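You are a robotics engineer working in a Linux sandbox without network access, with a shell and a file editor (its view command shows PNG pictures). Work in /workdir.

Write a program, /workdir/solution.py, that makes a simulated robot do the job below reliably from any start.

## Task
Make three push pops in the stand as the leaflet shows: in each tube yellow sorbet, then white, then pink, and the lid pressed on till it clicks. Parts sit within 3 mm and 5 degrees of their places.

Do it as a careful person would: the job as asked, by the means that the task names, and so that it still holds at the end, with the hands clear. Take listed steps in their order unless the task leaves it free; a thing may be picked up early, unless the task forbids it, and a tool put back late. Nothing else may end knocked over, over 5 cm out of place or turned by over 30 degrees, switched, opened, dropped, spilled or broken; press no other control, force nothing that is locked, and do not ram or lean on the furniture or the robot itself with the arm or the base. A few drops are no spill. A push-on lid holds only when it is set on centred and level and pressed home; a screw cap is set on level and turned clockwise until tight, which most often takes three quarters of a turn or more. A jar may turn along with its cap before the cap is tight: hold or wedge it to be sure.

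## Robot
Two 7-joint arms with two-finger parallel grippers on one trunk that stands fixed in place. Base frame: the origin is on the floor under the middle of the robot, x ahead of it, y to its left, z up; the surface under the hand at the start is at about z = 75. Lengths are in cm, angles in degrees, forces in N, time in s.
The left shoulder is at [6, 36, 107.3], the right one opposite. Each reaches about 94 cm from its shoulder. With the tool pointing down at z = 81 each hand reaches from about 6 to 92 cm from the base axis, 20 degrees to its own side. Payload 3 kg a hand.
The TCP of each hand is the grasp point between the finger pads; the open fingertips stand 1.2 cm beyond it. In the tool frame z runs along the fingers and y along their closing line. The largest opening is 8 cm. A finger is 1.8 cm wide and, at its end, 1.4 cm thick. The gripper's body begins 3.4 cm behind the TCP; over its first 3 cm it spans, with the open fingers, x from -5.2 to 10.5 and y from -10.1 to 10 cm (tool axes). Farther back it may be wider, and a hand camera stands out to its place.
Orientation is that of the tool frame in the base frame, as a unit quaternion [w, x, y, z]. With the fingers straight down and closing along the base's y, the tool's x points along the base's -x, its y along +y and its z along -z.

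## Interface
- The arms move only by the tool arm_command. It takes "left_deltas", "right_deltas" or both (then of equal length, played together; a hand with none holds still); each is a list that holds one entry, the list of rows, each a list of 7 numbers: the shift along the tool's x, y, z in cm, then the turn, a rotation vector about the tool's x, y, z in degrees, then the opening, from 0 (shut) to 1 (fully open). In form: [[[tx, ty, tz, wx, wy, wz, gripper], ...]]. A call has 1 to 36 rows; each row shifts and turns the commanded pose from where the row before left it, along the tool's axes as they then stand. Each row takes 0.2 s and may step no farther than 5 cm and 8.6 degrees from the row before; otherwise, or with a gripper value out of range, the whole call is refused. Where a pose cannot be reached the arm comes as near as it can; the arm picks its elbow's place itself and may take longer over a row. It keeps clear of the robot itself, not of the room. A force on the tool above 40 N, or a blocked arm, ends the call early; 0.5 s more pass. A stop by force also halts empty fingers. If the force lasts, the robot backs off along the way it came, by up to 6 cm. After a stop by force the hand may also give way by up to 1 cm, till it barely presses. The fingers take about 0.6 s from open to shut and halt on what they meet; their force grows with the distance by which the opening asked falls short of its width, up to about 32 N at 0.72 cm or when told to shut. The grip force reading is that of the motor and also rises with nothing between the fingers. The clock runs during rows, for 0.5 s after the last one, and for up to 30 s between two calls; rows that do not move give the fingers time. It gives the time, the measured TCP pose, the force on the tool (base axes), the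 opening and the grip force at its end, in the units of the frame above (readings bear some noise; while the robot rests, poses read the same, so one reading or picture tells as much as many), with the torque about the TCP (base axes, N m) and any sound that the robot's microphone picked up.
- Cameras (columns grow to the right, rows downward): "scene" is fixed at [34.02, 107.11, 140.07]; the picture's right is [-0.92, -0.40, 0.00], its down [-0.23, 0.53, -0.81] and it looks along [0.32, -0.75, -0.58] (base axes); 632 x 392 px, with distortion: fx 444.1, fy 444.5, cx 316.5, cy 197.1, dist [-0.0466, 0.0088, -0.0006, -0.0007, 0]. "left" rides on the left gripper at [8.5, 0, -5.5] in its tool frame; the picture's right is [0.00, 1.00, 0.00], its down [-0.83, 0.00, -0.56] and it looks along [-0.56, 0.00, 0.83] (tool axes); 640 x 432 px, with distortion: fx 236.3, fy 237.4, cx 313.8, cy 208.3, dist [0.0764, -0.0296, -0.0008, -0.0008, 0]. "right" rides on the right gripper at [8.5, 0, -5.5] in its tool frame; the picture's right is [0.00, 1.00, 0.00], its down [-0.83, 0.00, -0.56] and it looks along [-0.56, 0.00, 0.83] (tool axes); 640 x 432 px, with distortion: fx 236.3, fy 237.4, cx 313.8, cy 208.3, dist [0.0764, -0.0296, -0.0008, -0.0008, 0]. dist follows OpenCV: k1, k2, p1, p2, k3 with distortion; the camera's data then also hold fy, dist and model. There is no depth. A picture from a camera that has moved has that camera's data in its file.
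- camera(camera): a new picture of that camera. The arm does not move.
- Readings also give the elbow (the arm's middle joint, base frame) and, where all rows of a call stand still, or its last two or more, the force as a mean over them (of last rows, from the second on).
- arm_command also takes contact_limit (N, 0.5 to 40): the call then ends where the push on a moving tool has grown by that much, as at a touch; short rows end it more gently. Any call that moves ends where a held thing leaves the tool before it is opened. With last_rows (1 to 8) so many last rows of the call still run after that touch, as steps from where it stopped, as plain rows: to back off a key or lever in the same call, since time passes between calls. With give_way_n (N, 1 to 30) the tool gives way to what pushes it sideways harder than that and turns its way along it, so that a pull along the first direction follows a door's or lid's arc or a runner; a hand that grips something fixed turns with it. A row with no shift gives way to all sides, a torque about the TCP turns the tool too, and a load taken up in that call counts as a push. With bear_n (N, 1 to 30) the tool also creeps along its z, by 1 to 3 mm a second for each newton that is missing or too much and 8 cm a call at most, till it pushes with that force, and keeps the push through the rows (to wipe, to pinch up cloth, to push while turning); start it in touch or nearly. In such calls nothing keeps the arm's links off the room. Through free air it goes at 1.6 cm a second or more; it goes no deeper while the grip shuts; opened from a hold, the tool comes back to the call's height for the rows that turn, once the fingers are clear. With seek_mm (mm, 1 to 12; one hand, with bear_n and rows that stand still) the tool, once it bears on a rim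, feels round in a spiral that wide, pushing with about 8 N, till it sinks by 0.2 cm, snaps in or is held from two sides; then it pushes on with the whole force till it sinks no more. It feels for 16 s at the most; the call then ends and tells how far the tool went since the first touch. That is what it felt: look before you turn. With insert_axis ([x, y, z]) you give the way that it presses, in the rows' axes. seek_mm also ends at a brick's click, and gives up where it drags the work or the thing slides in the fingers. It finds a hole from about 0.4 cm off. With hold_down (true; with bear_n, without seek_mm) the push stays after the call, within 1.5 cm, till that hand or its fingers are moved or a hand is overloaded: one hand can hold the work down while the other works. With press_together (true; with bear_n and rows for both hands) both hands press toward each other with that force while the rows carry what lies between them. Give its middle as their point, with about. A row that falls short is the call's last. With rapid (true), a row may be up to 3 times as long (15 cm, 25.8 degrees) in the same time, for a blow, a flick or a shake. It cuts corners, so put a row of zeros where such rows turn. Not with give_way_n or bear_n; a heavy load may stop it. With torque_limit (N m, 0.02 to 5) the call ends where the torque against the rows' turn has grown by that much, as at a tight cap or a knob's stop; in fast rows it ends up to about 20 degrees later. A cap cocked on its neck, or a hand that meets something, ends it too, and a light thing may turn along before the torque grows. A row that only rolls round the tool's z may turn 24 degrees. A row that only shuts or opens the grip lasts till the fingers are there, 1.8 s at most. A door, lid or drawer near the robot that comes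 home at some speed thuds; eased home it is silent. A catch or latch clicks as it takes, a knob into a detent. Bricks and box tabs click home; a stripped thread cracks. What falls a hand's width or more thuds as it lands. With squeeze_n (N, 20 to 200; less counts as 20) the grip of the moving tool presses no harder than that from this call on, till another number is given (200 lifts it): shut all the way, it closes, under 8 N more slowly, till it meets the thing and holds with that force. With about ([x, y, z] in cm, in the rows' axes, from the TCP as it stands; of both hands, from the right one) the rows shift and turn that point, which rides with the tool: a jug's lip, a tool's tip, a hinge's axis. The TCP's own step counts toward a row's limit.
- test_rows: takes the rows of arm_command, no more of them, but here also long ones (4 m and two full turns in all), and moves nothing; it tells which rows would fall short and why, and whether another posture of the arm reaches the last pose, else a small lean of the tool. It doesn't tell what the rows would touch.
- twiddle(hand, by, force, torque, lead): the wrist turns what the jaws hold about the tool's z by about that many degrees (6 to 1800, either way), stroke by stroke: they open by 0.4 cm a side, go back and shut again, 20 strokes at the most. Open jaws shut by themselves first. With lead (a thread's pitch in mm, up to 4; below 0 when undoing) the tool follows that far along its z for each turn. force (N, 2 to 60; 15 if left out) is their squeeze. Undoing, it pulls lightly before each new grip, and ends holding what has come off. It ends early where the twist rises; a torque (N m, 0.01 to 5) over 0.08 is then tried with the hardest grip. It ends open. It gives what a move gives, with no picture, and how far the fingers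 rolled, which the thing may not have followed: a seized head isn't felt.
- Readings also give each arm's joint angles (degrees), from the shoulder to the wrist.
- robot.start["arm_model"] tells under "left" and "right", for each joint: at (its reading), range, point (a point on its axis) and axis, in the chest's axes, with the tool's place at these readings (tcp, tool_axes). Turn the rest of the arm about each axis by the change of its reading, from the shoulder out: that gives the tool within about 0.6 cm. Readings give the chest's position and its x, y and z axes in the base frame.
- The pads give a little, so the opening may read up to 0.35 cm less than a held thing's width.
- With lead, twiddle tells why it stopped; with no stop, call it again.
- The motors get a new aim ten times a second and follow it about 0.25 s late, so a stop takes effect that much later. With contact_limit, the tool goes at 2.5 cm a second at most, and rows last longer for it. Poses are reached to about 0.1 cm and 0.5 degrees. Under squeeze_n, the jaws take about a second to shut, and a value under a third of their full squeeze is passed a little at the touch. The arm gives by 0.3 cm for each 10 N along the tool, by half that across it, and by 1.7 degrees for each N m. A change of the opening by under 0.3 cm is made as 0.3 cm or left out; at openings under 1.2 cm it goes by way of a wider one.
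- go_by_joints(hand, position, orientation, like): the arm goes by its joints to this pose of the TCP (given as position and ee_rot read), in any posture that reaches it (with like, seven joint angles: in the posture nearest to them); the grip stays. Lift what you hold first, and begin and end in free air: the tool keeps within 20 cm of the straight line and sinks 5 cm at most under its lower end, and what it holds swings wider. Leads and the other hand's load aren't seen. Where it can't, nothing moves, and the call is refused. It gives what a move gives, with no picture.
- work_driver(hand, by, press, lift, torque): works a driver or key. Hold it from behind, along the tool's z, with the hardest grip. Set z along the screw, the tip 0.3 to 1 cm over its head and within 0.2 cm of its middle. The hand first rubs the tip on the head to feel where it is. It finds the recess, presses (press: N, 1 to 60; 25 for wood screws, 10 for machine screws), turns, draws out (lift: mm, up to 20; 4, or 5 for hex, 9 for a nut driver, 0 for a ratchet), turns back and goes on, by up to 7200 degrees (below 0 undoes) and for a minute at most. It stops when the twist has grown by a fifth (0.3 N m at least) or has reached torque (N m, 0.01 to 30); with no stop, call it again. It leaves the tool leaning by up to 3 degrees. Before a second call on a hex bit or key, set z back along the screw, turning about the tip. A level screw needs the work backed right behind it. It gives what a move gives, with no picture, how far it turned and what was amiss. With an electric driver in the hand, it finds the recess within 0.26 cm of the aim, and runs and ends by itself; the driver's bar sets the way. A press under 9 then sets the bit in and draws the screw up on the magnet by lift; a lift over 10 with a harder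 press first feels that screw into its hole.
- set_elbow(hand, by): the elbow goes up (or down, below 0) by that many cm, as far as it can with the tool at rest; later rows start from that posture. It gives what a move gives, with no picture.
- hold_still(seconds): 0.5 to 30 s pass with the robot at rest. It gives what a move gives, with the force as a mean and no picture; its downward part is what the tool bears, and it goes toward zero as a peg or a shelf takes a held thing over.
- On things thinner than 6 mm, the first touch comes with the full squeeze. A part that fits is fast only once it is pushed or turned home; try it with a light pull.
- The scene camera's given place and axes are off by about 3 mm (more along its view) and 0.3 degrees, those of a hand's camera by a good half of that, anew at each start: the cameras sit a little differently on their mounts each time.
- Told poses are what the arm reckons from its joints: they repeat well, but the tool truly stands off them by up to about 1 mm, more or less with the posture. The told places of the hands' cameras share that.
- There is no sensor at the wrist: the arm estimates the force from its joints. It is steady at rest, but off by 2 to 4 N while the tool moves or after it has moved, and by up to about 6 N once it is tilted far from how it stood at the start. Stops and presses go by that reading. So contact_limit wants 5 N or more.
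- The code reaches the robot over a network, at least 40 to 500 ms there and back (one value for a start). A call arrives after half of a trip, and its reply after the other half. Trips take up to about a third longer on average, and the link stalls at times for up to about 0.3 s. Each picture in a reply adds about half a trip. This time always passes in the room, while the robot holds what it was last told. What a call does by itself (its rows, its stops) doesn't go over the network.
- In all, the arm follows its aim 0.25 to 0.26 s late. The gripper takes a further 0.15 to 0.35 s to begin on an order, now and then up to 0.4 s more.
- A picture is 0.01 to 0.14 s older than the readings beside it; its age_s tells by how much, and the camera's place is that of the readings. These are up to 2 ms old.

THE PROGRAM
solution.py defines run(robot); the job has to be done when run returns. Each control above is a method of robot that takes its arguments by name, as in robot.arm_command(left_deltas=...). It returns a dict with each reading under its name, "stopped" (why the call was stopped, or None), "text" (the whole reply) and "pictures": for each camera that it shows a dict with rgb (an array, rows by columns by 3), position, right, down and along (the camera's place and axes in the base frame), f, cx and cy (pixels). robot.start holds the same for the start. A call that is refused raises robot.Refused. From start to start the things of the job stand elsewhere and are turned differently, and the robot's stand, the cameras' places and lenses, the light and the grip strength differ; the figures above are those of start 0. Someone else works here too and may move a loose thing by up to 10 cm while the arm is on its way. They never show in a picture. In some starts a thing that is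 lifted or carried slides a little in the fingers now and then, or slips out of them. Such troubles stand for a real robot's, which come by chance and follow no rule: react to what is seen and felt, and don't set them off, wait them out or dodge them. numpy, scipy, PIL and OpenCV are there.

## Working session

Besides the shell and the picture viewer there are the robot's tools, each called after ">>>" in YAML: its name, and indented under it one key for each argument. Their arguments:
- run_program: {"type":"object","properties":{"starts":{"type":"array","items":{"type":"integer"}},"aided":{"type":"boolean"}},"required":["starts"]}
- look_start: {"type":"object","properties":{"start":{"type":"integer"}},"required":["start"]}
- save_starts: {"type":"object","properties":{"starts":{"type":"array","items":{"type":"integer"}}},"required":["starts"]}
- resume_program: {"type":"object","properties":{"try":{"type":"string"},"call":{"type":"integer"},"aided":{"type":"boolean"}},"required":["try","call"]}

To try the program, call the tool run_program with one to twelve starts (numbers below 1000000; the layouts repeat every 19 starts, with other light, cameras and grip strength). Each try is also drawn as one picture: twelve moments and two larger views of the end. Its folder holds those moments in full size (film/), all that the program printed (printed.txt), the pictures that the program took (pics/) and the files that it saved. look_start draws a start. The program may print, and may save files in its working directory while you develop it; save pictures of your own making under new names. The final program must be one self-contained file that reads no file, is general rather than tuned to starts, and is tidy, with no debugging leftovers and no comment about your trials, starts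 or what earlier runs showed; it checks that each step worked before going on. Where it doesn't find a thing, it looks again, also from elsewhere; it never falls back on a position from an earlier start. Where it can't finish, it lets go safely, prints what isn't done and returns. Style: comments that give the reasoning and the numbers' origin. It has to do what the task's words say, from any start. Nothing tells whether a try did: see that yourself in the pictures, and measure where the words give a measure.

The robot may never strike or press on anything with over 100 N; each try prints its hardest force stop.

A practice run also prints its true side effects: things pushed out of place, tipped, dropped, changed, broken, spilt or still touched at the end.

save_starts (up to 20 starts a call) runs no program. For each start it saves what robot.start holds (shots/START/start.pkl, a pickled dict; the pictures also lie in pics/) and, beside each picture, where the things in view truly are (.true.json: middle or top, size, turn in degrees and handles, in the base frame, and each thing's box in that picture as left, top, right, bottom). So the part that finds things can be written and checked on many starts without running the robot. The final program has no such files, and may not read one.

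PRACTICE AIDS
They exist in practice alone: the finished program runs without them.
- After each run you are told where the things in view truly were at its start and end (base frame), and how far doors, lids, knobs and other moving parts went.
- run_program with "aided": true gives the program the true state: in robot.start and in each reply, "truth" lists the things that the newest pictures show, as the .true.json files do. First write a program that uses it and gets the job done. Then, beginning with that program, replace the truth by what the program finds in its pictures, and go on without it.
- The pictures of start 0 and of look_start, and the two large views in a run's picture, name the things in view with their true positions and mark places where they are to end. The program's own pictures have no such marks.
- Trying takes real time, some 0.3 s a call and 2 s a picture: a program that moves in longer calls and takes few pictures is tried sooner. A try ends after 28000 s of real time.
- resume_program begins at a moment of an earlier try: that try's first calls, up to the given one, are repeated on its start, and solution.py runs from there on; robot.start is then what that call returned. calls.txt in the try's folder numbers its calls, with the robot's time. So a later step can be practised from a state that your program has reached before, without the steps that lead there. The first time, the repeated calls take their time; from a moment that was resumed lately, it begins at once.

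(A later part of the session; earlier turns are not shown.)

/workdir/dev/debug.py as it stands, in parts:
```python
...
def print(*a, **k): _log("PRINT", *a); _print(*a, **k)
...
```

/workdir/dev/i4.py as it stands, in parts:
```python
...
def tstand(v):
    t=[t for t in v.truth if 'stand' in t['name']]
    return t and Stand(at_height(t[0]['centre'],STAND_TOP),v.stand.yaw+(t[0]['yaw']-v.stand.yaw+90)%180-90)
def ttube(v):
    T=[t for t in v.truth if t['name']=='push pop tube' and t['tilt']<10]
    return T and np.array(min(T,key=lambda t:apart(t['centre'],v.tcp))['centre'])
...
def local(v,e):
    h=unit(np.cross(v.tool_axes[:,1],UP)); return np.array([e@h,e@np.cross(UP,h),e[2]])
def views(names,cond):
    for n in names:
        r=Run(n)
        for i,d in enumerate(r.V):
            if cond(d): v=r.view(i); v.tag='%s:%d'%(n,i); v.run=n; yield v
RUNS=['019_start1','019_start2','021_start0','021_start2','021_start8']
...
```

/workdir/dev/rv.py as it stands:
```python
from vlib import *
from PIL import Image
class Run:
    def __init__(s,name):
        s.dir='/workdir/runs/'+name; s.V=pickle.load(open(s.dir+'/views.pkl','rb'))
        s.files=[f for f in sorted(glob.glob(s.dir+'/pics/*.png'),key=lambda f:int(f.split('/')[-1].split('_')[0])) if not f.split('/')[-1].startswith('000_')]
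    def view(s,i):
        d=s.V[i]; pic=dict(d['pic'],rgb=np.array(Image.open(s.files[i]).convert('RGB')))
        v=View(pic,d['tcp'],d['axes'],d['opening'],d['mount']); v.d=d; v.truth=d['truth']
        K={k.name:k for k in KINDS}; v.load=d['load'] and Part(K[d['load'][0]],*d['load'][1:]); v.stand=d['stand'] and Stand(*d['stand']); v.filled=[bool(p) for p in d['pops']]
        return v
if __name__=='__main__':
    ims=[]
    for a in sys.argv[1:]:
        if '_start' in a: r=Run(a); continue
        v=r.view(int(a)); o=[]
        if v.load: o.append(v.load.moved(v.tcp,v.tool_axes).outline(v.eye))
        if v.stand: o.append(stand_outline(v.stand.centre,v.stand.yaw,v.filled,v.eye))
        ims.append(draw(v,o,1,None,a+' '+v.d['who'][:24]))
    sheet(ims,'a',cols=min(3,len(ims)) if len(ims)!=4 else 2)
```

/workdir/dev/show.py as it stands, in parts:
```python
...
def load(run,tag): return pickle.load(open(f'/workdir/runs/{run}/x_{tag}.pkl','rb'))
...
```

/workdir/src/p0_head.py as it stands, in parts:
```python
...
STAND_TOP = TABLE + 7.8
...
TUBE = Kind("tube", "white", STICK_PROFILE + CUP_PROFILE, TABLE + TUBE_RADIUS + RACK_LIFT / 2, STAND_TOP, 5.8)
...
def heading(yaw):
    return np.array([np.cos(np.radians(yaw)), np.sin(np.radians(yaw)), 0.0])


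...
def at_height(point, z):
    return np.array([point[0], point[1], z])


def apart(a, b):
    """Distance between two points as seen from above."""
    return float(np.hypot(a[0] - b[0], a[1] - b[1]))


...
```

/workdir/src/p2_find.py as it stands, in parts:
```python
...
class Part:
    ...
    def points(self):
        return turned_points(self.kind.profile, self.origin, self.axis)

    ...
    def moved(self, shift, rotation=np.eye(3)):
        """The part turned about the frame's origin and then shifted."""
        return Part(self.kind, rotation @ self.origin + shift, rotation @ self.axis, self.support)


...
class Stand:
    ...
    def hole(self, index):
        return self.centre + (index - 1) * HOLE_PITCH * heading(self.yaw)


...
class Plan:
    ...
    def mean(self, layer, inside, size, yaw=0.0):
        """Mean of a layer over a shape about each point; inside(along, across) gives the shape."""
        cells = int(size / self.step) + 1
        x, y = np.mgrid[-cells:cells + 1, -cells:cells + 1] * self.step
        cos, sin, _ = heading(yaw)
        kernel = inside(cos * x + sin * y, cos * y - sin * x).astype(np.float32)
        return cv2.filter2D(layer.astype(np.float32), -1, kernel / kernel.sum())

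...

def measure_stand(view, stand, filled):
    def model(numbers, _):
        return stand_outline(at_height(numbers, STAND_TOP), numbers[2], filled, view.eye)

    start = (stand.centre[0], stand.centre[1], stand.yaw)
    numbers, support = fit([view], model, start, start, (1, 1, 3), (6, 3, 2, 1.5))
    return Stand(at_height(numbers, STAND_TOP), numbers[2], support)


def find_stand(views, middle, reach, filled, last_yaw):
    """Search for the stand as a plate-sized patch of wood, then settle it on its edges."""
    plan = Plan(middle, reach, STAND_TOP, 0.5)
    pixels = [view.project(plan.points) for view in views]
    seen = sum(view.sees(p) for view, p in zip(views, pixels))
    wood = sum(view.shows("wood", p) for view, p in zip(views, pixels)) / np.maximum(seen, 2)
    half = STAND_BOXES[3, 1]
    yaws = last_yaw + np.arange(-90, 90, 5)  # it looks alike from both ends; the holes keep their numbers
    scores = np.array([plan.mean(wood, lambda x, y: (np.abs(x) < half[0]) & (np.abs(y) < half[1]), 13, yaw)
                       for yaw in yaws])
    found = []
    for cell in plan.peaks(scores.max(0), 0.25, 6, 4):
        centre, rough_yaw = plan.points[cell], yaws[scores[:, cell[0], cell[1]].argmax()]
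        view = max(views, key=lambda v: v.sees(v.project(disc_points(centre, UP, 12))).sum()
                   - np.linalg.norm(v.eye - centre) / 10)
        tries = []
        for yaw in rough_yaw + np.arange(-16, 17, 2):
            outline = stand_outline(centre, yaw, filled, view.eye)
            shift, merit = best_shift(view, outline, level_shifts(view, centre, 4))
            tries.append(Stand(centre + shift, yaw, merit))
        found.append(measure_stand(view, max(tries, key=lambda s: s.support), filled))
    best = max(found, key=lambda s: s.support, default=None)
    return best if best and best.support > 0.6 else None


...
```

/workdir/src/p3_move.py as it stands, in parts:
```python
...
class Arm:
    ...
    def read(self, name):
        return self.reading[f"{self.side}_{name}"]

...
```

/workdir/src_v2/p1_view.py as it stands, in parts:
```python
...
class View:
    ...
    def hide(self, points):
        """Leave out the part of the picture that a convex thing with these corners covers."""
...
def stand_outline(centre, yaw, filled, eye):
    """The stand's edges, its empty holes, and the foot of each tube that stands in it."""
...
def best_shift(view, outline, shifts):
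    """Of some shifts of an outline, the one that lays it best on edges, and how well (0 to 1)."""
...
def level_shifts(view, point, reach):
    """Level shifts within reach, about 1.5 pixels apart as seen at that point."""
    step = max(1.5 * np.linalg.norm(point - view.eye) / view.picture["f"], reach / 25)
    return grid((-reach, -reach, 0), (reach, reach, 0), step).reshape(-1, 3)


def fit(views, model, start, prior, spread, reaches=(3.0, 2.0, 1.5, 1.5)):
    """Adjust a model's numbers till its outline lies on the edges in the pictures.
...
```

View /workdir/view/a.png

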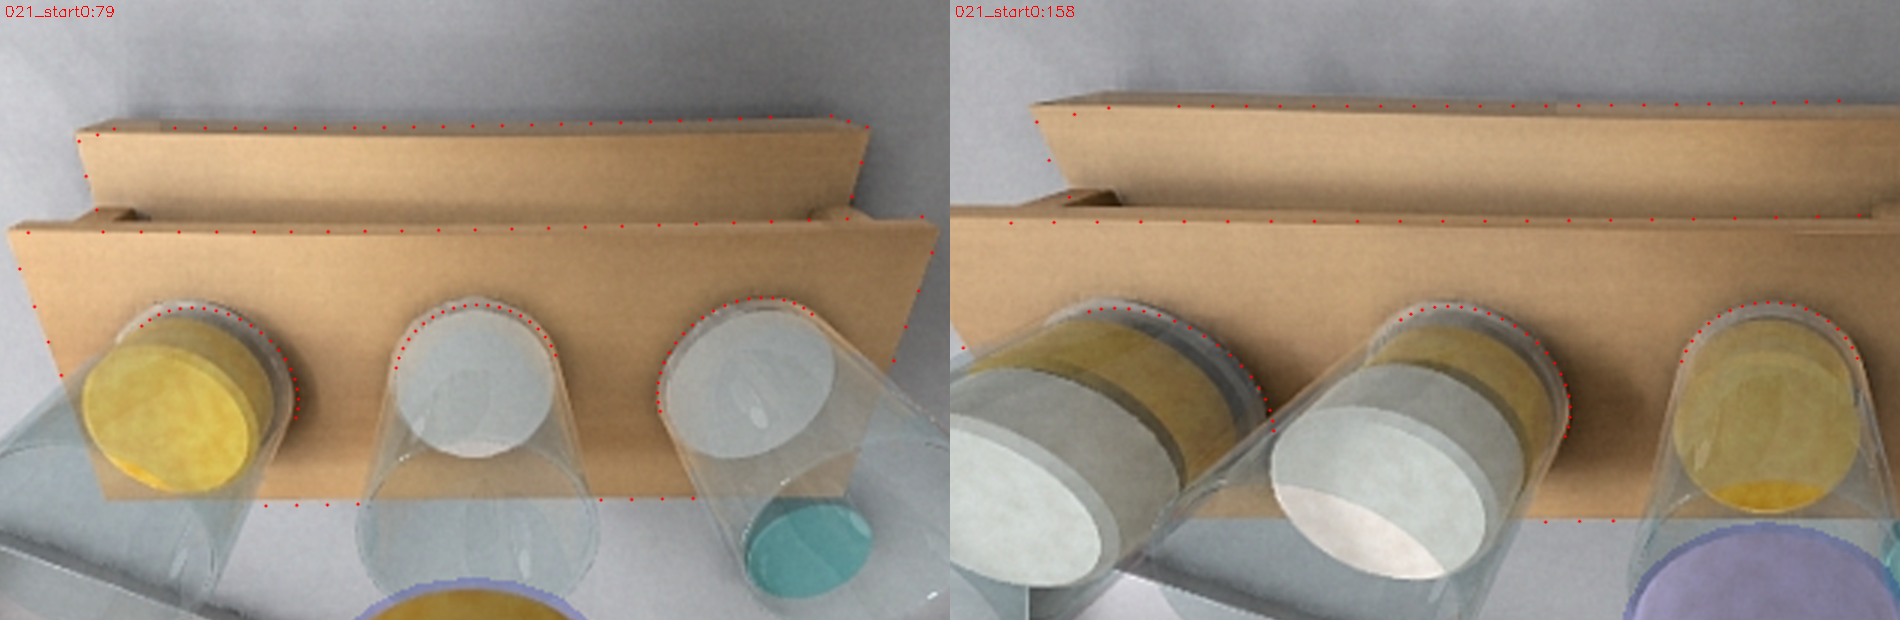

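```bash
cd /workdir && python3 - <<'E'
p='src/p2_find.py'; s=open(p).read()
a=s.index('def measure_stand('); b=s.index('def find_stand(')
s=s[:a]+'''def align_stand(view, stand, filled, reach, swing):
    """The place within reach, and the turn within swing, that lay the stand's outline best on edges."""
    shifts, tries = level_shifts(view, stand.centre, reach), []
    for yaw in stand.yaw + np.linspace(-swing, swing, 17):
        shift, merit = best_shift(view, stand_outline(stand.centre, yaw, filled, view.eye), shifts)
        tries.append(Stand(stand.centre + shift, yaw, merit))
    return max(tries, key=lambda s: s.support)


def measure_stand(view, stand, filled):
    """Fit the stand near a place. Creases run 2 or 3 pixels beside its edges, so the fit has to
    start nearer than that."""
    def model(numbers, _):
        return stand_outline(at_height(numbers, STAND_TOP), numbers[2], filled, view.eye)

    stand = align_stand(view, stand, filled, 1.0, 3.0)
    start = (stand.centre[0], stand.centre[1], stand.yaw)
    numbers, support = fit([view], model, start, start, (1, 1, 3), (1.5, 1.5))
    return Stand(at_height(numbers, STAND_TOP), numbers[2], support)


'''+s[b:]
s=s.replace('''        tries = []
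        for yaw in rough_yaw + np.arange(-16, 17, 2):
            outline = stand_outline(centre, yaw, filled, view.eye)
            shift, merit = best_shift(view, outline, level_shifts(view, centre, 4))
            tries.append(Stand(centre + shift, yaw, merit))
        found.append(measure_stand(view, max(tries, key=lambda s: s.support), filled))
''','''        found.append(measure_stand(view, align_stand(view, Stand(centre, rough_yaw), filled, 4.0, 16.0), filled))
''')
open(p,'w').write(s)
E
cd dev && cat > i6.py <<'E'
from i4 import *
E=collections.defaultdict(list); rng=np.random.default_rng(0); W=[]; t0=time.time(); n=0
for v in views(sys.argv[1:] or RUNS,lambda d:'sight_stand' in d['who'] and d['load']):
    v.hide(v.load.moved(v.tcp,v.tool_axes).points()); s0=tstand(v)
    if not s0: continue
    i=min(range(3),key=lambda i:apart(s0.hole(i),v.tcp)); tt=s0.hole(i) if v.load.kind is TUBE else ttube(v)
    s=measure_stand(v,v.stand,v.filled); n+=3
    E[v.run,v.load.kind is TUBE].append([*local(v,s.hole(i)-at_height(tt,STAND_TOP))[:2],s.support])
    for d in (rng.uniform(1.2,4)*rng.choice([-1,1]),7.5*rng.choice([-1,1])):
        w=measure_stand(v,Stand(s0.centre+d*heading(s0.yaw),s0.yaw),v.filled)
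        if apart(w.centre,s0.centre)>.3: W.append((round(w.support,2),round(d,1),v.tag,round(s.support,2)))
for k,e in E.items():
    e=np.array(e); print(k,len(e),'mean',e.mean(0).round(2),'sd',e.std(0).round(2),'max',np.abs(e).max(0)[:2].round(2),'minsup %.2f'%e[:,2].min())
print(sorted(W)[::-1][:12],(time.time()-t0)/n)
E
python3 i6.py
```

```text
('019_start1', False) 4 mean [ 0.02 -0.01  0.84] sd [0.03 0.04 0.02] max [0.06 0.06] minsup 0.82
('019_start2', False) 6 mean [-0.06 -0.03  0.69] sd [0.06 0.05 0.03] max [0.15 0.1 ] minsup 0.64
('021_start0', True) 6 mean [0.34 0.06 0.65] sd [0.24 0.06 0.12] max [0.56 0.14] minsup 0.53
('021_start0', False) 32 mean [0.12 0.01 0.74] sd [0.1  0.06 0.07] max [0.4  0.16] minsup 0.55
('021_start2', True) 4 mean [-0.08 -0.14  0.86] sd [0.05 0.03 0.07] max [0.16 0.18] minsup 0.75
('021_start2', False) 24 mean [-0.06 -0.07  0.74] sd [0.06 0.07 0.05] max [0.18 0.17] minsup 0.64
('021_start8', True) 4 mean [-0.02  0.03  0.92] sd [0.02 0.03 0.01] max [0.04 0.06] minsup 0.91
('021_start8', False) 22 mean [ 0.03 -0.02  0.76] sd [0.04 0.03 0.06] max [0.09 0.12] minsup 0.65
[(0.75, np.float64(7.5), '021_start8:14', 0.93), (0.73, np.float64(7.5), '021_start8:23', 0.93), (0.73, np.float64(-7.5), '021_start2:145', 0.78), (0.63, np.float64(7.5), '021_start0:258', 0.55), (0.61, np.float64(1.6), '021_start0:72', 0.75), (0.58, np.float64(7.5), '021_start8:123', 0.86), (0.57, np.float64(7.5), '021_start8:124', 0.78), (0.57, np.float64(1.3), '021_start2:139', 0.81), (0.56, np.float64(7.5), '021_start8:103', 0.83), (0.56, np.float64(7.5), '021_start0:225', 0.82), (0.56, np.float64(7.5), '019_start1:40', 0.82), (0.56, np.float64(2.0), '021_start8:23', 0.93)] 0.07329339996662015
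```

```bash
cd /workdir && ls && wc -l src/*.py && cat build.sh && cat src/p0_head.py src/p1_view.py
```

```text
build.sh
dev
pics
runs
shots
solution.py
src
src_old
src_v2
start0
truth.py
view
  169 src/p0_head.py
  266 src/p1_view.py
  306 src/p2_find.py
  289 src/p3_move.py
  403 src/p4_job.py
 1433 total
#!/bin/sh
# usage: build.sh [debug]
cd /workdir
python3 - "$1" <<'P'
import glob,sys
s='\n\n\n'.join(open(f).read().strip('\n') for f in sorted(glob.glob('src/p[0-9]*.py')))+'\n'
if sys.argv[1]=='debug': s+=open('dev/debug.py').read()
open('solution.py','w').write(s)
compile(s,'solution.py','exec'); print(len(s.splitlines()),'lines')
P
"""Make three push pops: tubes into the stand, then yellow, white and pink sorbet, then the lids.

Lengths are in cm, angles in degrees, forces in N. The sizes of the parts and of the hand were
measured from close-up pictures. Where things lie comes only from the hand cameras, at run time.
"""
import heapq
from contextlib import suppress
from dataclasses import dataclass, replace
from functools import cached_property

import cv2
import numpy as np
from scipy import ndimage
from scipy.spatial.transform import Rotation

# ---------------------------------------------------------------------------------------------
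# The parts
# ---------------------------------------------------------------------------------------------
TABLE = 75.0
UP = np.array([0.0, 0.0, 1.0])

# The stand as boxes (low and high corner) about the middle of its top face: base, end walls, plate.
STAND_TOP = TABLE + 7.8
STAND_BOXES = np.array([[[-11.5, -5.5, -7.8], [11.5, 5.5, -4.8]],
                        [[-11.3, -3.0, -4.8], [-10.1, 3.0, -1.0]],
                        [[10.1, -3.0, -4.8], [11.3, 3.0, -1.0]],
                        [[-11.5, -4.0, -1.0], [11.5, 4.0, 0.0]]])
HOLE_PITCH, HOLE_RADIUS = 7.5, 0.46

# A tube is a white stick under a clear cup. Its origin is the middle of the cup's underside, and
# its axis points to the mouth. A profile lists (height, radius) of a turned shape.
STICK, STICK_RADIUS, CUP, TUBE_RADIUS = 6.8, 0.4, 7.4, 2.36
PISTON_TOP, PISTON_RADIUS = 0.5, 2.19  # the white disc in the cup that the sorbet rests on
STICK_PROFILE = ((-STICK, 0.13), (-STICK + 0.5, STICK_RADIUS), (0.0, STICK_RADIUS))
CUP_PROFILE = ((0.0, TUBE_RADIUS), (CUP, TUBE_RADIUS))
RACK_LIFT, TRAY_LIFT = 0.6, 0.4       # things on the rack or the tray lie this much above the table
MOUTH = STAND_TOP + CUP

LEAFLET_WIDTH, LEAFLET_HEIGHT, LEAFLET_LEAN = 42.0, 30.0, 30.0


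@dataclass(frozen=True)
class Kind:
    """A kind of part. The origin of a disc (a sorbet round or a lid) is the middle of its underside."""
    name: str
    colour: str
    profile: tuple
    rests_at: float                   # height of the origin where the part lies at the start
    seat: float                       # and where it is in its place
    opening: float                    # the jaws pass it at this opening and still miss its neighbours

    @property
    def height(self):
        return self.profile[-1][0]

    @property
    def radius(self):
        return max(radius for _, radius in self.profile)


ROUND = 2.15                          # the thickness of a sorbet round
ROUND_PROFILE = ((0.0, 1.9), (0.2, 2.1), (ROUND - 0.2, 2.1), (ROUND, 1.9))
LID_PROFILE = ((0.0, 2.65), (1.2, 2.65), (1.3, 2.55))
TUBE = Kind("tube", "white", STICK_PROFILE + CUP_PROFILE, TABLE + TUBE_RADIUS + RACK_LIFT / 2, STAND_TOP, 5.8)
SORBETS = tuple(Kind(colour + " sorbet", colour, ROUND_PROFILE, TABLE + TRAY_LIFT,
                     STAND_TOP + PISTON_TOP + layer * ROUND, 5.6)
                for layer, colour in enumerate(("yellow", "white", "pink")))
LID = Kind("lid", "teal", LID_PROFILE, TABLE, MOUTH - 1.1, 7.0)
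KINDS = (TUBE, *SORBETS, LID)         # in the leaflet's order

# Hues as (log red/green, log blue/green) once the grey table is balanced to zero. Such ratios
# hardly change between light and shade. "white" takes in all greys; brightness tells them apart.
HUES = {"white": (0.02, -0.03), "wood": (0.23, -0.34), "yellow": (0.2, -0.9),
        "pink": (0.8, 0.28), "teal": (-0.75, 0.0)}


# ---------------------------------------------------------------------------------------------
# Geometry
# ---------------------------------------------------------------------------------------------
def unit(v):
    return v / np.maximum(np.linalg.norm(v, axis=-1, keepdims=True), 1e-9)


def turn(axis, angle):
    return Rotation.from_rotvec(np.multiply(axis, angle), degrees=True).as_matrix()


def heading(yaw):
    return np.array([np.cos(np.radians(yaw)), np.sin(np.radians(yaw)), 0.0])


def bearing(v):
    return np.degrees(np.arctan2(v[1], v[0]))


def wrap(angle):
    return (angle + 180.0) % 360.0 - 180.0


def at_height(point, z):
    return np.array([point[0], point[1], z])


def apart(a, b):
    """Distance between two points as seen from above."""
    return float(np.hypot(a[0] - b[0], a[1] - b[1]))


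def attitude(yaw, lean, roll=0.0):
    """Tool axes. With all angles 0 the fingers point down and the camera is on the robot's side.
    Lean swings the fingers away from the camera's side; roll tips their closing line."""
    return Rotation.from_euler("ZYX", [yaw, -lean, roll], degrees=True).as_matrix() * [-1, 1, -1]


def corners(low, high):
    return np.array([[x, y, z] for x in (low[0], high[0]) for y in (low[1], high[1])
                     for z in (low[2], high[2])], float)


def grid(low, high, step):
    """Points of a regular grid that spans a box, its faces included."""
    spans = [np.linspace(a, b, int(np.ceil(abs(b - a) / step)) + 1) for a, b in zip(low, high)]
    return np.stack(np.meshgrid(*spans, indexing="ij"), -1)


def box_distance(points, origin, axes, low, high):
    """Signed distance of points from a box that is given in a frame of its own."""
    local = (points - origin) @ axes
    return beyond(np.maximum(np.subtract(low, local), np.subtract(local, high)))


def cylinder_distance(points, origin, axis, radius, length):
    along = (points - origin) @ axis
    across = np.linalg.norm(points - origin - along[..., None] * axis, axis=-1)
    return beyond(np.stack([across - radius, np.maximum(-along, along - length)], -1))


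def beyond(excess):
    return np.linalg.norm(np.maximum(excess, 0), axis=-1) + np.minimum(excess.max(-1), 0)


# ---------------------------------------------------------------------------------------------
# The hand, in the tool frame
# ---------------------------------------------------------------------------------------------
MAX_OPENING, FINGERTIP, FINGER_HALF_WIDTH = 8.0, 1.2, 0.9
# Sections of a finger: z, and its inner and outer face beyond half the opening.
FINGER = ((FINGERTIP, 0.0, 1.4), (-0.6, 0.0, 1.4), (-0.9, 0.5, 1.65), (-2.3, 0.9, 2.6), (-3.4, 1.0, 2.8))
HAND_BOXES = (((-2.6, -10.2, -11.0), (2.6, 10.2, -3.4)),      # body
              ((-5.7, -1.8, -8.3), (-2.6, 1.8, -4.3)),        # the box on its back
              ((2.6, -1.5, -8.5), (8.8, 1.5, -4.5)),          # camera and bracket
              ((8.8, -1.5, -8.5), (10.6, 1.5, -6.0)),
              ((-4.5, -9.5, -14.0), (4.5, 9.5, -11.0)),       # flange with its knob
              ((-6.0, -6.0, -28.0), (6.0, 6.0, -14.0)))       # wrist
HAND_POINTS = np.concatenate([grid(low, high, 2.0).reshape(-1, 3) for low, high in HAND_BOXES])


def finger_pieces(opening):
    """Corners of the convex pieces that make up the two fingers."""
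    return [np.array([[x, side * (opening / 2 + y), z] for z, *faces in pair for y in faces
                      for x in (-FINGER_HALF_WIDTH, 0.0, FINGER_HALF_WIDTH)])
            for pair in zip(FINGER, FINGER[1:]) for side in (1, -1)]


def fingertip_drop(lean):
    """How far the lowest corner of a fingertip hangs below the TCP."""
    cos, sin, _ = heading(abs(lean))
    return FINGERTIP * cos + FINGER_HALF_WIDTH * sin


# ---------------------------------------------------------------------------------------------
# Pictures
# ---------------------------------------------------------------------------------------------
class View:
    """One picture of a hand camera, with the geometry that is needed to measure in it."""

    HAND_ROW = 398                    # the gripper's body fills the picture below this row

    def __init__(self, picture, tcp, tool_axes, opening, mount):
        self.picture, self.tcp, self.tool_axes = picture, tcp, tool_axes
        self.remount(mount)
        self.rgb = cv2.GaussianBlur(picture["rgb"].astype(np.float32), (0, 0), 0.7)
        logs = np.log(self.rgb + 8)   # the offset keeps grain in dark spots from reading as hue
        self.shade = logs[..., 1]
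        hue = logs[..., [0, 2]] - logs[..., [1]]
        grey = (np.linalg.norm(hue, axis=-1) < 0.3) & (self.rgb[..., 1] > 50)
        self.hue = hue - (np.median(hue[grey], axis=0) if grey.any() else 0)
        self.hue = np.ascontiguousarray(self.hue, np.float32)
        self.open = np.ones(self.shade.shape, np.uint8)
        self.open[self.HAND_ROW:] = 0
        self.open[:3], self.open[:, :3], self.open[:, -3:] = 0, 0, 0
        for piece in finger_pieces(opening):
            self.hide(tcp + piece @ tool_axes.T)

    def remount(self, mount):
        """Correct the camera's told place by a shift and a turn, both along its own axes."""
        told = np.array([self.picture[key] for key in ("right", "down", "along")], float)
        self.eye = np.array(self.picture["position"]) + mount[:3] @ told
        self.axes = turn(mount[3:], 1.0) @ told

    def project(self, points):
        """Pixels of points, by OpenCV's lens model. What is far outside the view goes to -1000."""
        lens = self.picture
        k1, k2, p1, p2, k3 = lens["dist"]
        local = (points - self.eye) @ self.axes.T
        depth = np.maximum(local[..., 2], 1e-6)
        x, y = local[..., 0] / depth, local[..., 1] / depth
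        r2 = x * x + y * y
        scale = 1 + r2 * (k1 + r2 * (k2 + r2 * k3))
        u = (x * scale + 2 * p1 * x * y + p2 * (r2 + 2 * x * x)) * lens["f"] + lens["cx"]
        v = (y * scale + p1 * (r2 + 2 * y * y) + 2 * p2 * x * y) * lens["fy"] + lens["cy"]
        return np.where((r2 < 2.6)[..., None], np.stack([u, v], -1), -1000.0)

    def hide(self, points):
        """Leave out the part of the picture that a convex thing with these corners covers."""
        pixels = self.project(points)
        pixels = pixels[pixels[:, 0] > -1000]
        if len(pixels) > 2:
            hull = cv2.convexHull(np.round(pixels).astype(np.int32))
            cv2.fillConvexPoly(self.open, hull, 0)
            cv2.polylines(self.open, [hull], True, 0, 5)

    @staticmethod
    def read(image, pixels, blend=cv2.INTER_LINEAR):
        """Values of an image at an array of pixels with one or two leading axes."""
        if pixels.size == 0:
            return np.zeros(pixels.shape[:-1] + image.shape[2:], image.dtype)
        sheet = pixels.reshape(len(pixels), -1, 2).astype(np.float32)
        return cv2.remap(image, sheet, None, blend).reshape(pixels.shape[:-1] + image.shape[2:])

    def sees(self, pixels):
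        return self.read(self.open, pixels, cv2.INTER_NEAREST) > 0

    def shows(self, colour, pixels):
        """Where the hue is nearer to this colour's than to any other."""
        gaps = np.linalg.norm(self.read(self.hue, pixels)[..., None, :] - list(HUES.values()), axis=-1)
        return (gaps.argmin(-1) == list(HUES).index(colour)) & self.sees(pixels)

    def share(self, colour, points):
        """The share of those points in sight that show the colour; 0 if most are out of sight."""
        pixels = self.project(points)
        seen = self.sees(pixels)
        return self.shows(colour, pixels).sum() / seen.sum() if seen.mean() > 0.4 else 0.0

    def normals(self, points, tangents):
        pixels = self.project(points)
        along = unit(self.project(points + 0.01 * tangents) - pixels)
        return pixels, along[..., ::-1] * [1, -1]

    def contrast(self, pixels, normals):
        """Change of colour across a would-be edge, in grey levels a pixel."""
        step = self.read(self.rgb, pixels + 0.75 * normals) - self.read(self.rgb, pixels - 0.75 * normals)
        return np.linalg.norm(step, axis=-1) / (1.5 * np.sqrt(3))

    def nearest_edges(self, pixels, normals, reach):
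        """For each pixel: how far along its normal the likeliest edge lies, and how sure that is."""
        offsets = np.arange(-reach - 0.5, reach + 0.6, 0.5)
        across = normals[:, None]
        profile = self.contrast(pixels[:, None] + offsets[:, None] * across, across)
        before, middle, after = profile[:, :-2], profile[:, 1:-1], profile[:, 2:]
        peaks = middle * ((middle >= before) & (middle > after))
        best = (peaks * np.exp(-0.5 * (offsets[1:-1] / reach) ** 2)).argmax(1)
        pick = np.arange(len(best)), best
        bend = np.minimum(before[pick] - 2 * middle[pick] + after[pick], -1e-6)
        between = np.clip(0.5 * (before[pick] - after[pick]) / bend, -0.5, 0.5)
        return offsets[1:-1][best] + 0.5 * between, sureness(peaks[pick])


def sureness(contrast):
    """0 to 1. Grain gives about 1 grey level a pixel, the faintest true edges about 3."""
    return contrast ** 2 / (contrast ** 2 + 9.0)


# ---------------------------------------------------------------------------------------------
# Outlines: the edges of a thing as (points, tangents, which of them the camera can see)
# ---------------------------------------------------------------------------------------------
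def join(parts):
    return tuple(np.concatenate(column) for column in zip(*parts))


def only(condition, outline):
    return outline[0], outline[1], outline[2] & condition


def line(a, b, count, visible=True):
    points = a + np.linspace(0.08, 0.92, count)[:, None] * (b - a)
    return points, np.tile(unit(b - a), (count, 1)), np.full(count, visible)


def spokes(axis, count):
    """Unit vectors evenly round an axis."""
    first = unit(np.cross(axis, [0.6, 0.0, 0.8] if abs(axis[2]) < 0.5 else [1.0, 0.0, 0.0]))
    angles = np.linspace(0, 2 * np.pi, count, endpoint=False)[:, None]
    return np.cos(angles) * first + np.sin(angles) * np.cross(axis, first)


def disc_points(centre, axis, radius):
    rings = [centre + share * radius * spokes(axis, 16) for share in (0.3, 0.65, 1.0)]
    return np.concatenate(rings)


def turned_points(profile, origin, axis):
    return np.concatenate([origin + h * axis + r * spokes(axis, 20) for h, r in profile])


def turned_outline(profile, origin, axis, eye, count=40):
    """The silhouette of a convex turned shape: its circles where they part a face that is turned to
    the eye from one that is not, and the two flanks of its straight parts."""
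    out = spokes(axis, count)
    bands = list(zip(profile, profile[1:]))
    faces = [-axis] + [(h1 - h0) * out + (r0 - r1) * axis for (h0, r0), (h1, r1) in bands] + [axis]
    parts = []
    for i, (h, r) in enumerate(profile):
        points = origin + h * axis + r * out
        facing = [((eye - points) * face).sum(-1) > 0 for face in faces[i:i + 2]]
        parts.append((points, np.cross(axis, out), facing[0] != facing[1]))
    toward = eye - origin - ((eye - origin) @ axis) * axis
    for (h0, r0), (h1, r1) in bands:
        if r0 == r1:
            cos = min(r0 / np.linalg.norm(toward), 1.0)
            for sin in np.sqrt(1 - cos * cos) * np.array([1, -1]):
                flank = origin + r0 * (cos * unit(toward) + sin * np.cross(axis, unit(toward)))
                parts.append(line(flank + h0 * axis, flank + h1 * axis, int(3 * (h1 - h0)) + 1, cos < 1))
    return join(parts)


def tube_outline(origin, axis, eye):
    points, tangents, visible = turned_outline(STICK_PROFILE, origin, axis, eye, count=10)
    # The cup's white floor hides the stick's root from the mouth's side.
    rise, root = (eye - origin) @ axis, (points - origin) @ axis
    crossing = points + (eye - points) * (root / np.minimum(root - rise, -1e-6))[:, None]
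    visible &= (rise < 0) | (np.linalg.norm(crossing - origin, axis=-1) > TUBE_RADIUS + 0.1)
    mouth = turned_outline(CUP_PROFILE[1:], origin, axis, eye, count=32)
    # Seen through the wall, the cup's floor and flanks show several edges close together, so from
    # the mouth's side the piston's clean rim stands in for them.
    piston = turned_outline(((PISTON_TOP, PISTON_RADIUS),), origin, axis, eye)
    floor = turned_outline(CUP_PROFILE[:1], origin, axis, eye)
    cup = turned_outline(CUP_PROFILE, origin, axis, eye, count=1)
    return join([(points, tangents, visible), mouth, only(rise > 0, piston),
                 only(rise <= 0, floor), only(rise <= 0, cup)])


def stand_edges():
    """Edges of the stand's base and plate in its own frame."""
    parts = []
    for box in STAND_BOXES[[0, 3]]:
        ends = corners(*box)
        parts += [line(a, b, int(np.linalg.norm(b - a) / 1.1) + 1) for i, a in enumerate(ends)
                  for b in ends[i + 1:] if (a != b).sum() == 1]
    return join(parts)


STAND_EDGES = stand_edges()


def stand_outline(centre, yaw, filled, eye):
    """The stand's edges, its empty holes, and the foot of each tube that stands in it."""
    axes = turn(UP, yaw)
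    eye = (eye - centre) @ axes
    points, tangents, _ = STAND_EDGES
    visible = np.ones(len(points), bool)
    rays = np.where(np.abs(eye - points) < 1e-9, 1e-9, eye - points)
    for low, high in STAND_BOXES:
        # Slab test against the slightly shrunk box. An edge is dropped if the box lies before it,
        # and also if it lies right behind it: such creases are faint and mislead the fit.
        a, b = (low + 0.02 - points) / rays, (high - 0.02 - points) / rays
        enter, leave = np.minimum(a, b).max(1), np.maximum(a, b).min(1)
        visible &= ~((enter < leave) & (leave > -0.03))
    parts = [(points, tangents, visible)]
    for i, has_tube in enumerate(filled):
        radius, count = (TUBE_RADIUS, 48) if has_tube else (HOLE_RADIUS, 20)
        out = spokes(UP, count)
        ring = np.array([(i - 1) * HOLE_PITCH, 0, 0]) + radius * out
        parts.append((ring, np.cross(UP, out), (((eye - ring) * out).sum(-1) > 0) | (not has_tube)))
    points, tangents, visible = join(parts)
    for i in np.flatnonzero(filled):  # what is seen through a tube is bent or covered
        for h in np.arange(0.9, CUP + 1.5, 0.9):
            crossing = points + (eye - points) * ((h - points[:, 2]) / (eye - points)[:, 2])[:, None]
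            visible &= np.hypot(crossing[:, 0] - (i - 1) * HOLE_PITCH, crossing[:, 1]) > TUBE_RADIUS
    return centre + points @ axes.T, tangents @ axes.T, visible


# ---------------------------------------------------------------------------------------------
# Fitting outlines to pictures
# ---------------------------------------------------------------------------------------------
def best_shift(view, outline, shifts):
    """Of some shifts of an outline, the one that lays it best on edges, and how well (0 to 1)."""
    points, tangents, visible = outline
    pixels, normals = view.normals(points[visible], tangents[visible])
    if view.sees(pixels).sum() < 12:
        return np.zeros(3), 0.0
    pixels = view.project(points[visible] + shifts[:, None])
    seen = view.sees(pixels)
    merit = (sureness(view.contrast(pixels, normals)) * seen).sum(1)
    merit /= np.maximum(seen.sum(1), 0.7 * seen.sum(1).max())
    return shifts[merit.argmax()], merit.max()


def level_shifts(view, point, reach):
    """Level shifts within reach, about 1.5 pixels apart as seen at that point."""
    step = max(1.5 * np.linalg.norm(point - view.eye) / view.picture["f"], reach / 25)
    return grid((-reach, -reach, 0), (reach, reach, 0), step).reshape(-1, 3)


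def fit(views, model, start, prior, spread, reaches=(3.0, 2.0, 1.5, 1.5)):
    """Adjust a model's numbers till its outline lies on the edges in the pictures.

    model(numbers, view) gives the outline. Each number is drawn to its prior, within about its
    spread. Returns the numbers and the share of the outline in sight that found an edge.
    """
    numbers, prior, spread = (np.array(v, float) for v in (start, prior, spread))
    support = 0.0
    for reach in reaches:
        slopes, gaps, weights = [], [], []
        for view in views:
            nudged = [view.project(model(numbers + 1e-3 * nudge, view)[0]) for nudge in np.eye(len(numbers))]
            points, tangents, visible = model(numbers, view)
            pixels, normals = view.normals(points, tangents)
            use = visible & view.sees(pixels)
            gap, weight = view.nearest_edges(pixels[use], normals[use], reach)
            slopes.append((((np.array(nudged) - pixels) * normals).sum(-1).T / 1e-3)[use])
            gaps.append(gap)
            weights.append(weight)
        slopes, gaps, weights = (np.concatenate(v) for v in (slopes, gaps, weights))
        if len(gaps) < 12:
            return numbers, 0.0
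        step = np.zeros(len(numbers))
        for _ in range(4):            # least squares in which stray edges count ever less
            trust = weights / (1 + ((gaps - slopes @ step) / (0.35 * reach)) ** 2)
            step = np.linalg.solve((slopes.T * trust) @ slopes + np.diag(spread ** -2.0),
                                   (slopes.T * trust) @ gaps + (prior - numbers) / spread ** 2)
        numbers = numbers + step
        support = float(np.mean(weights * (np.abs(gaps - slopes @ step) < 1.0)))
    return numbers, support
```

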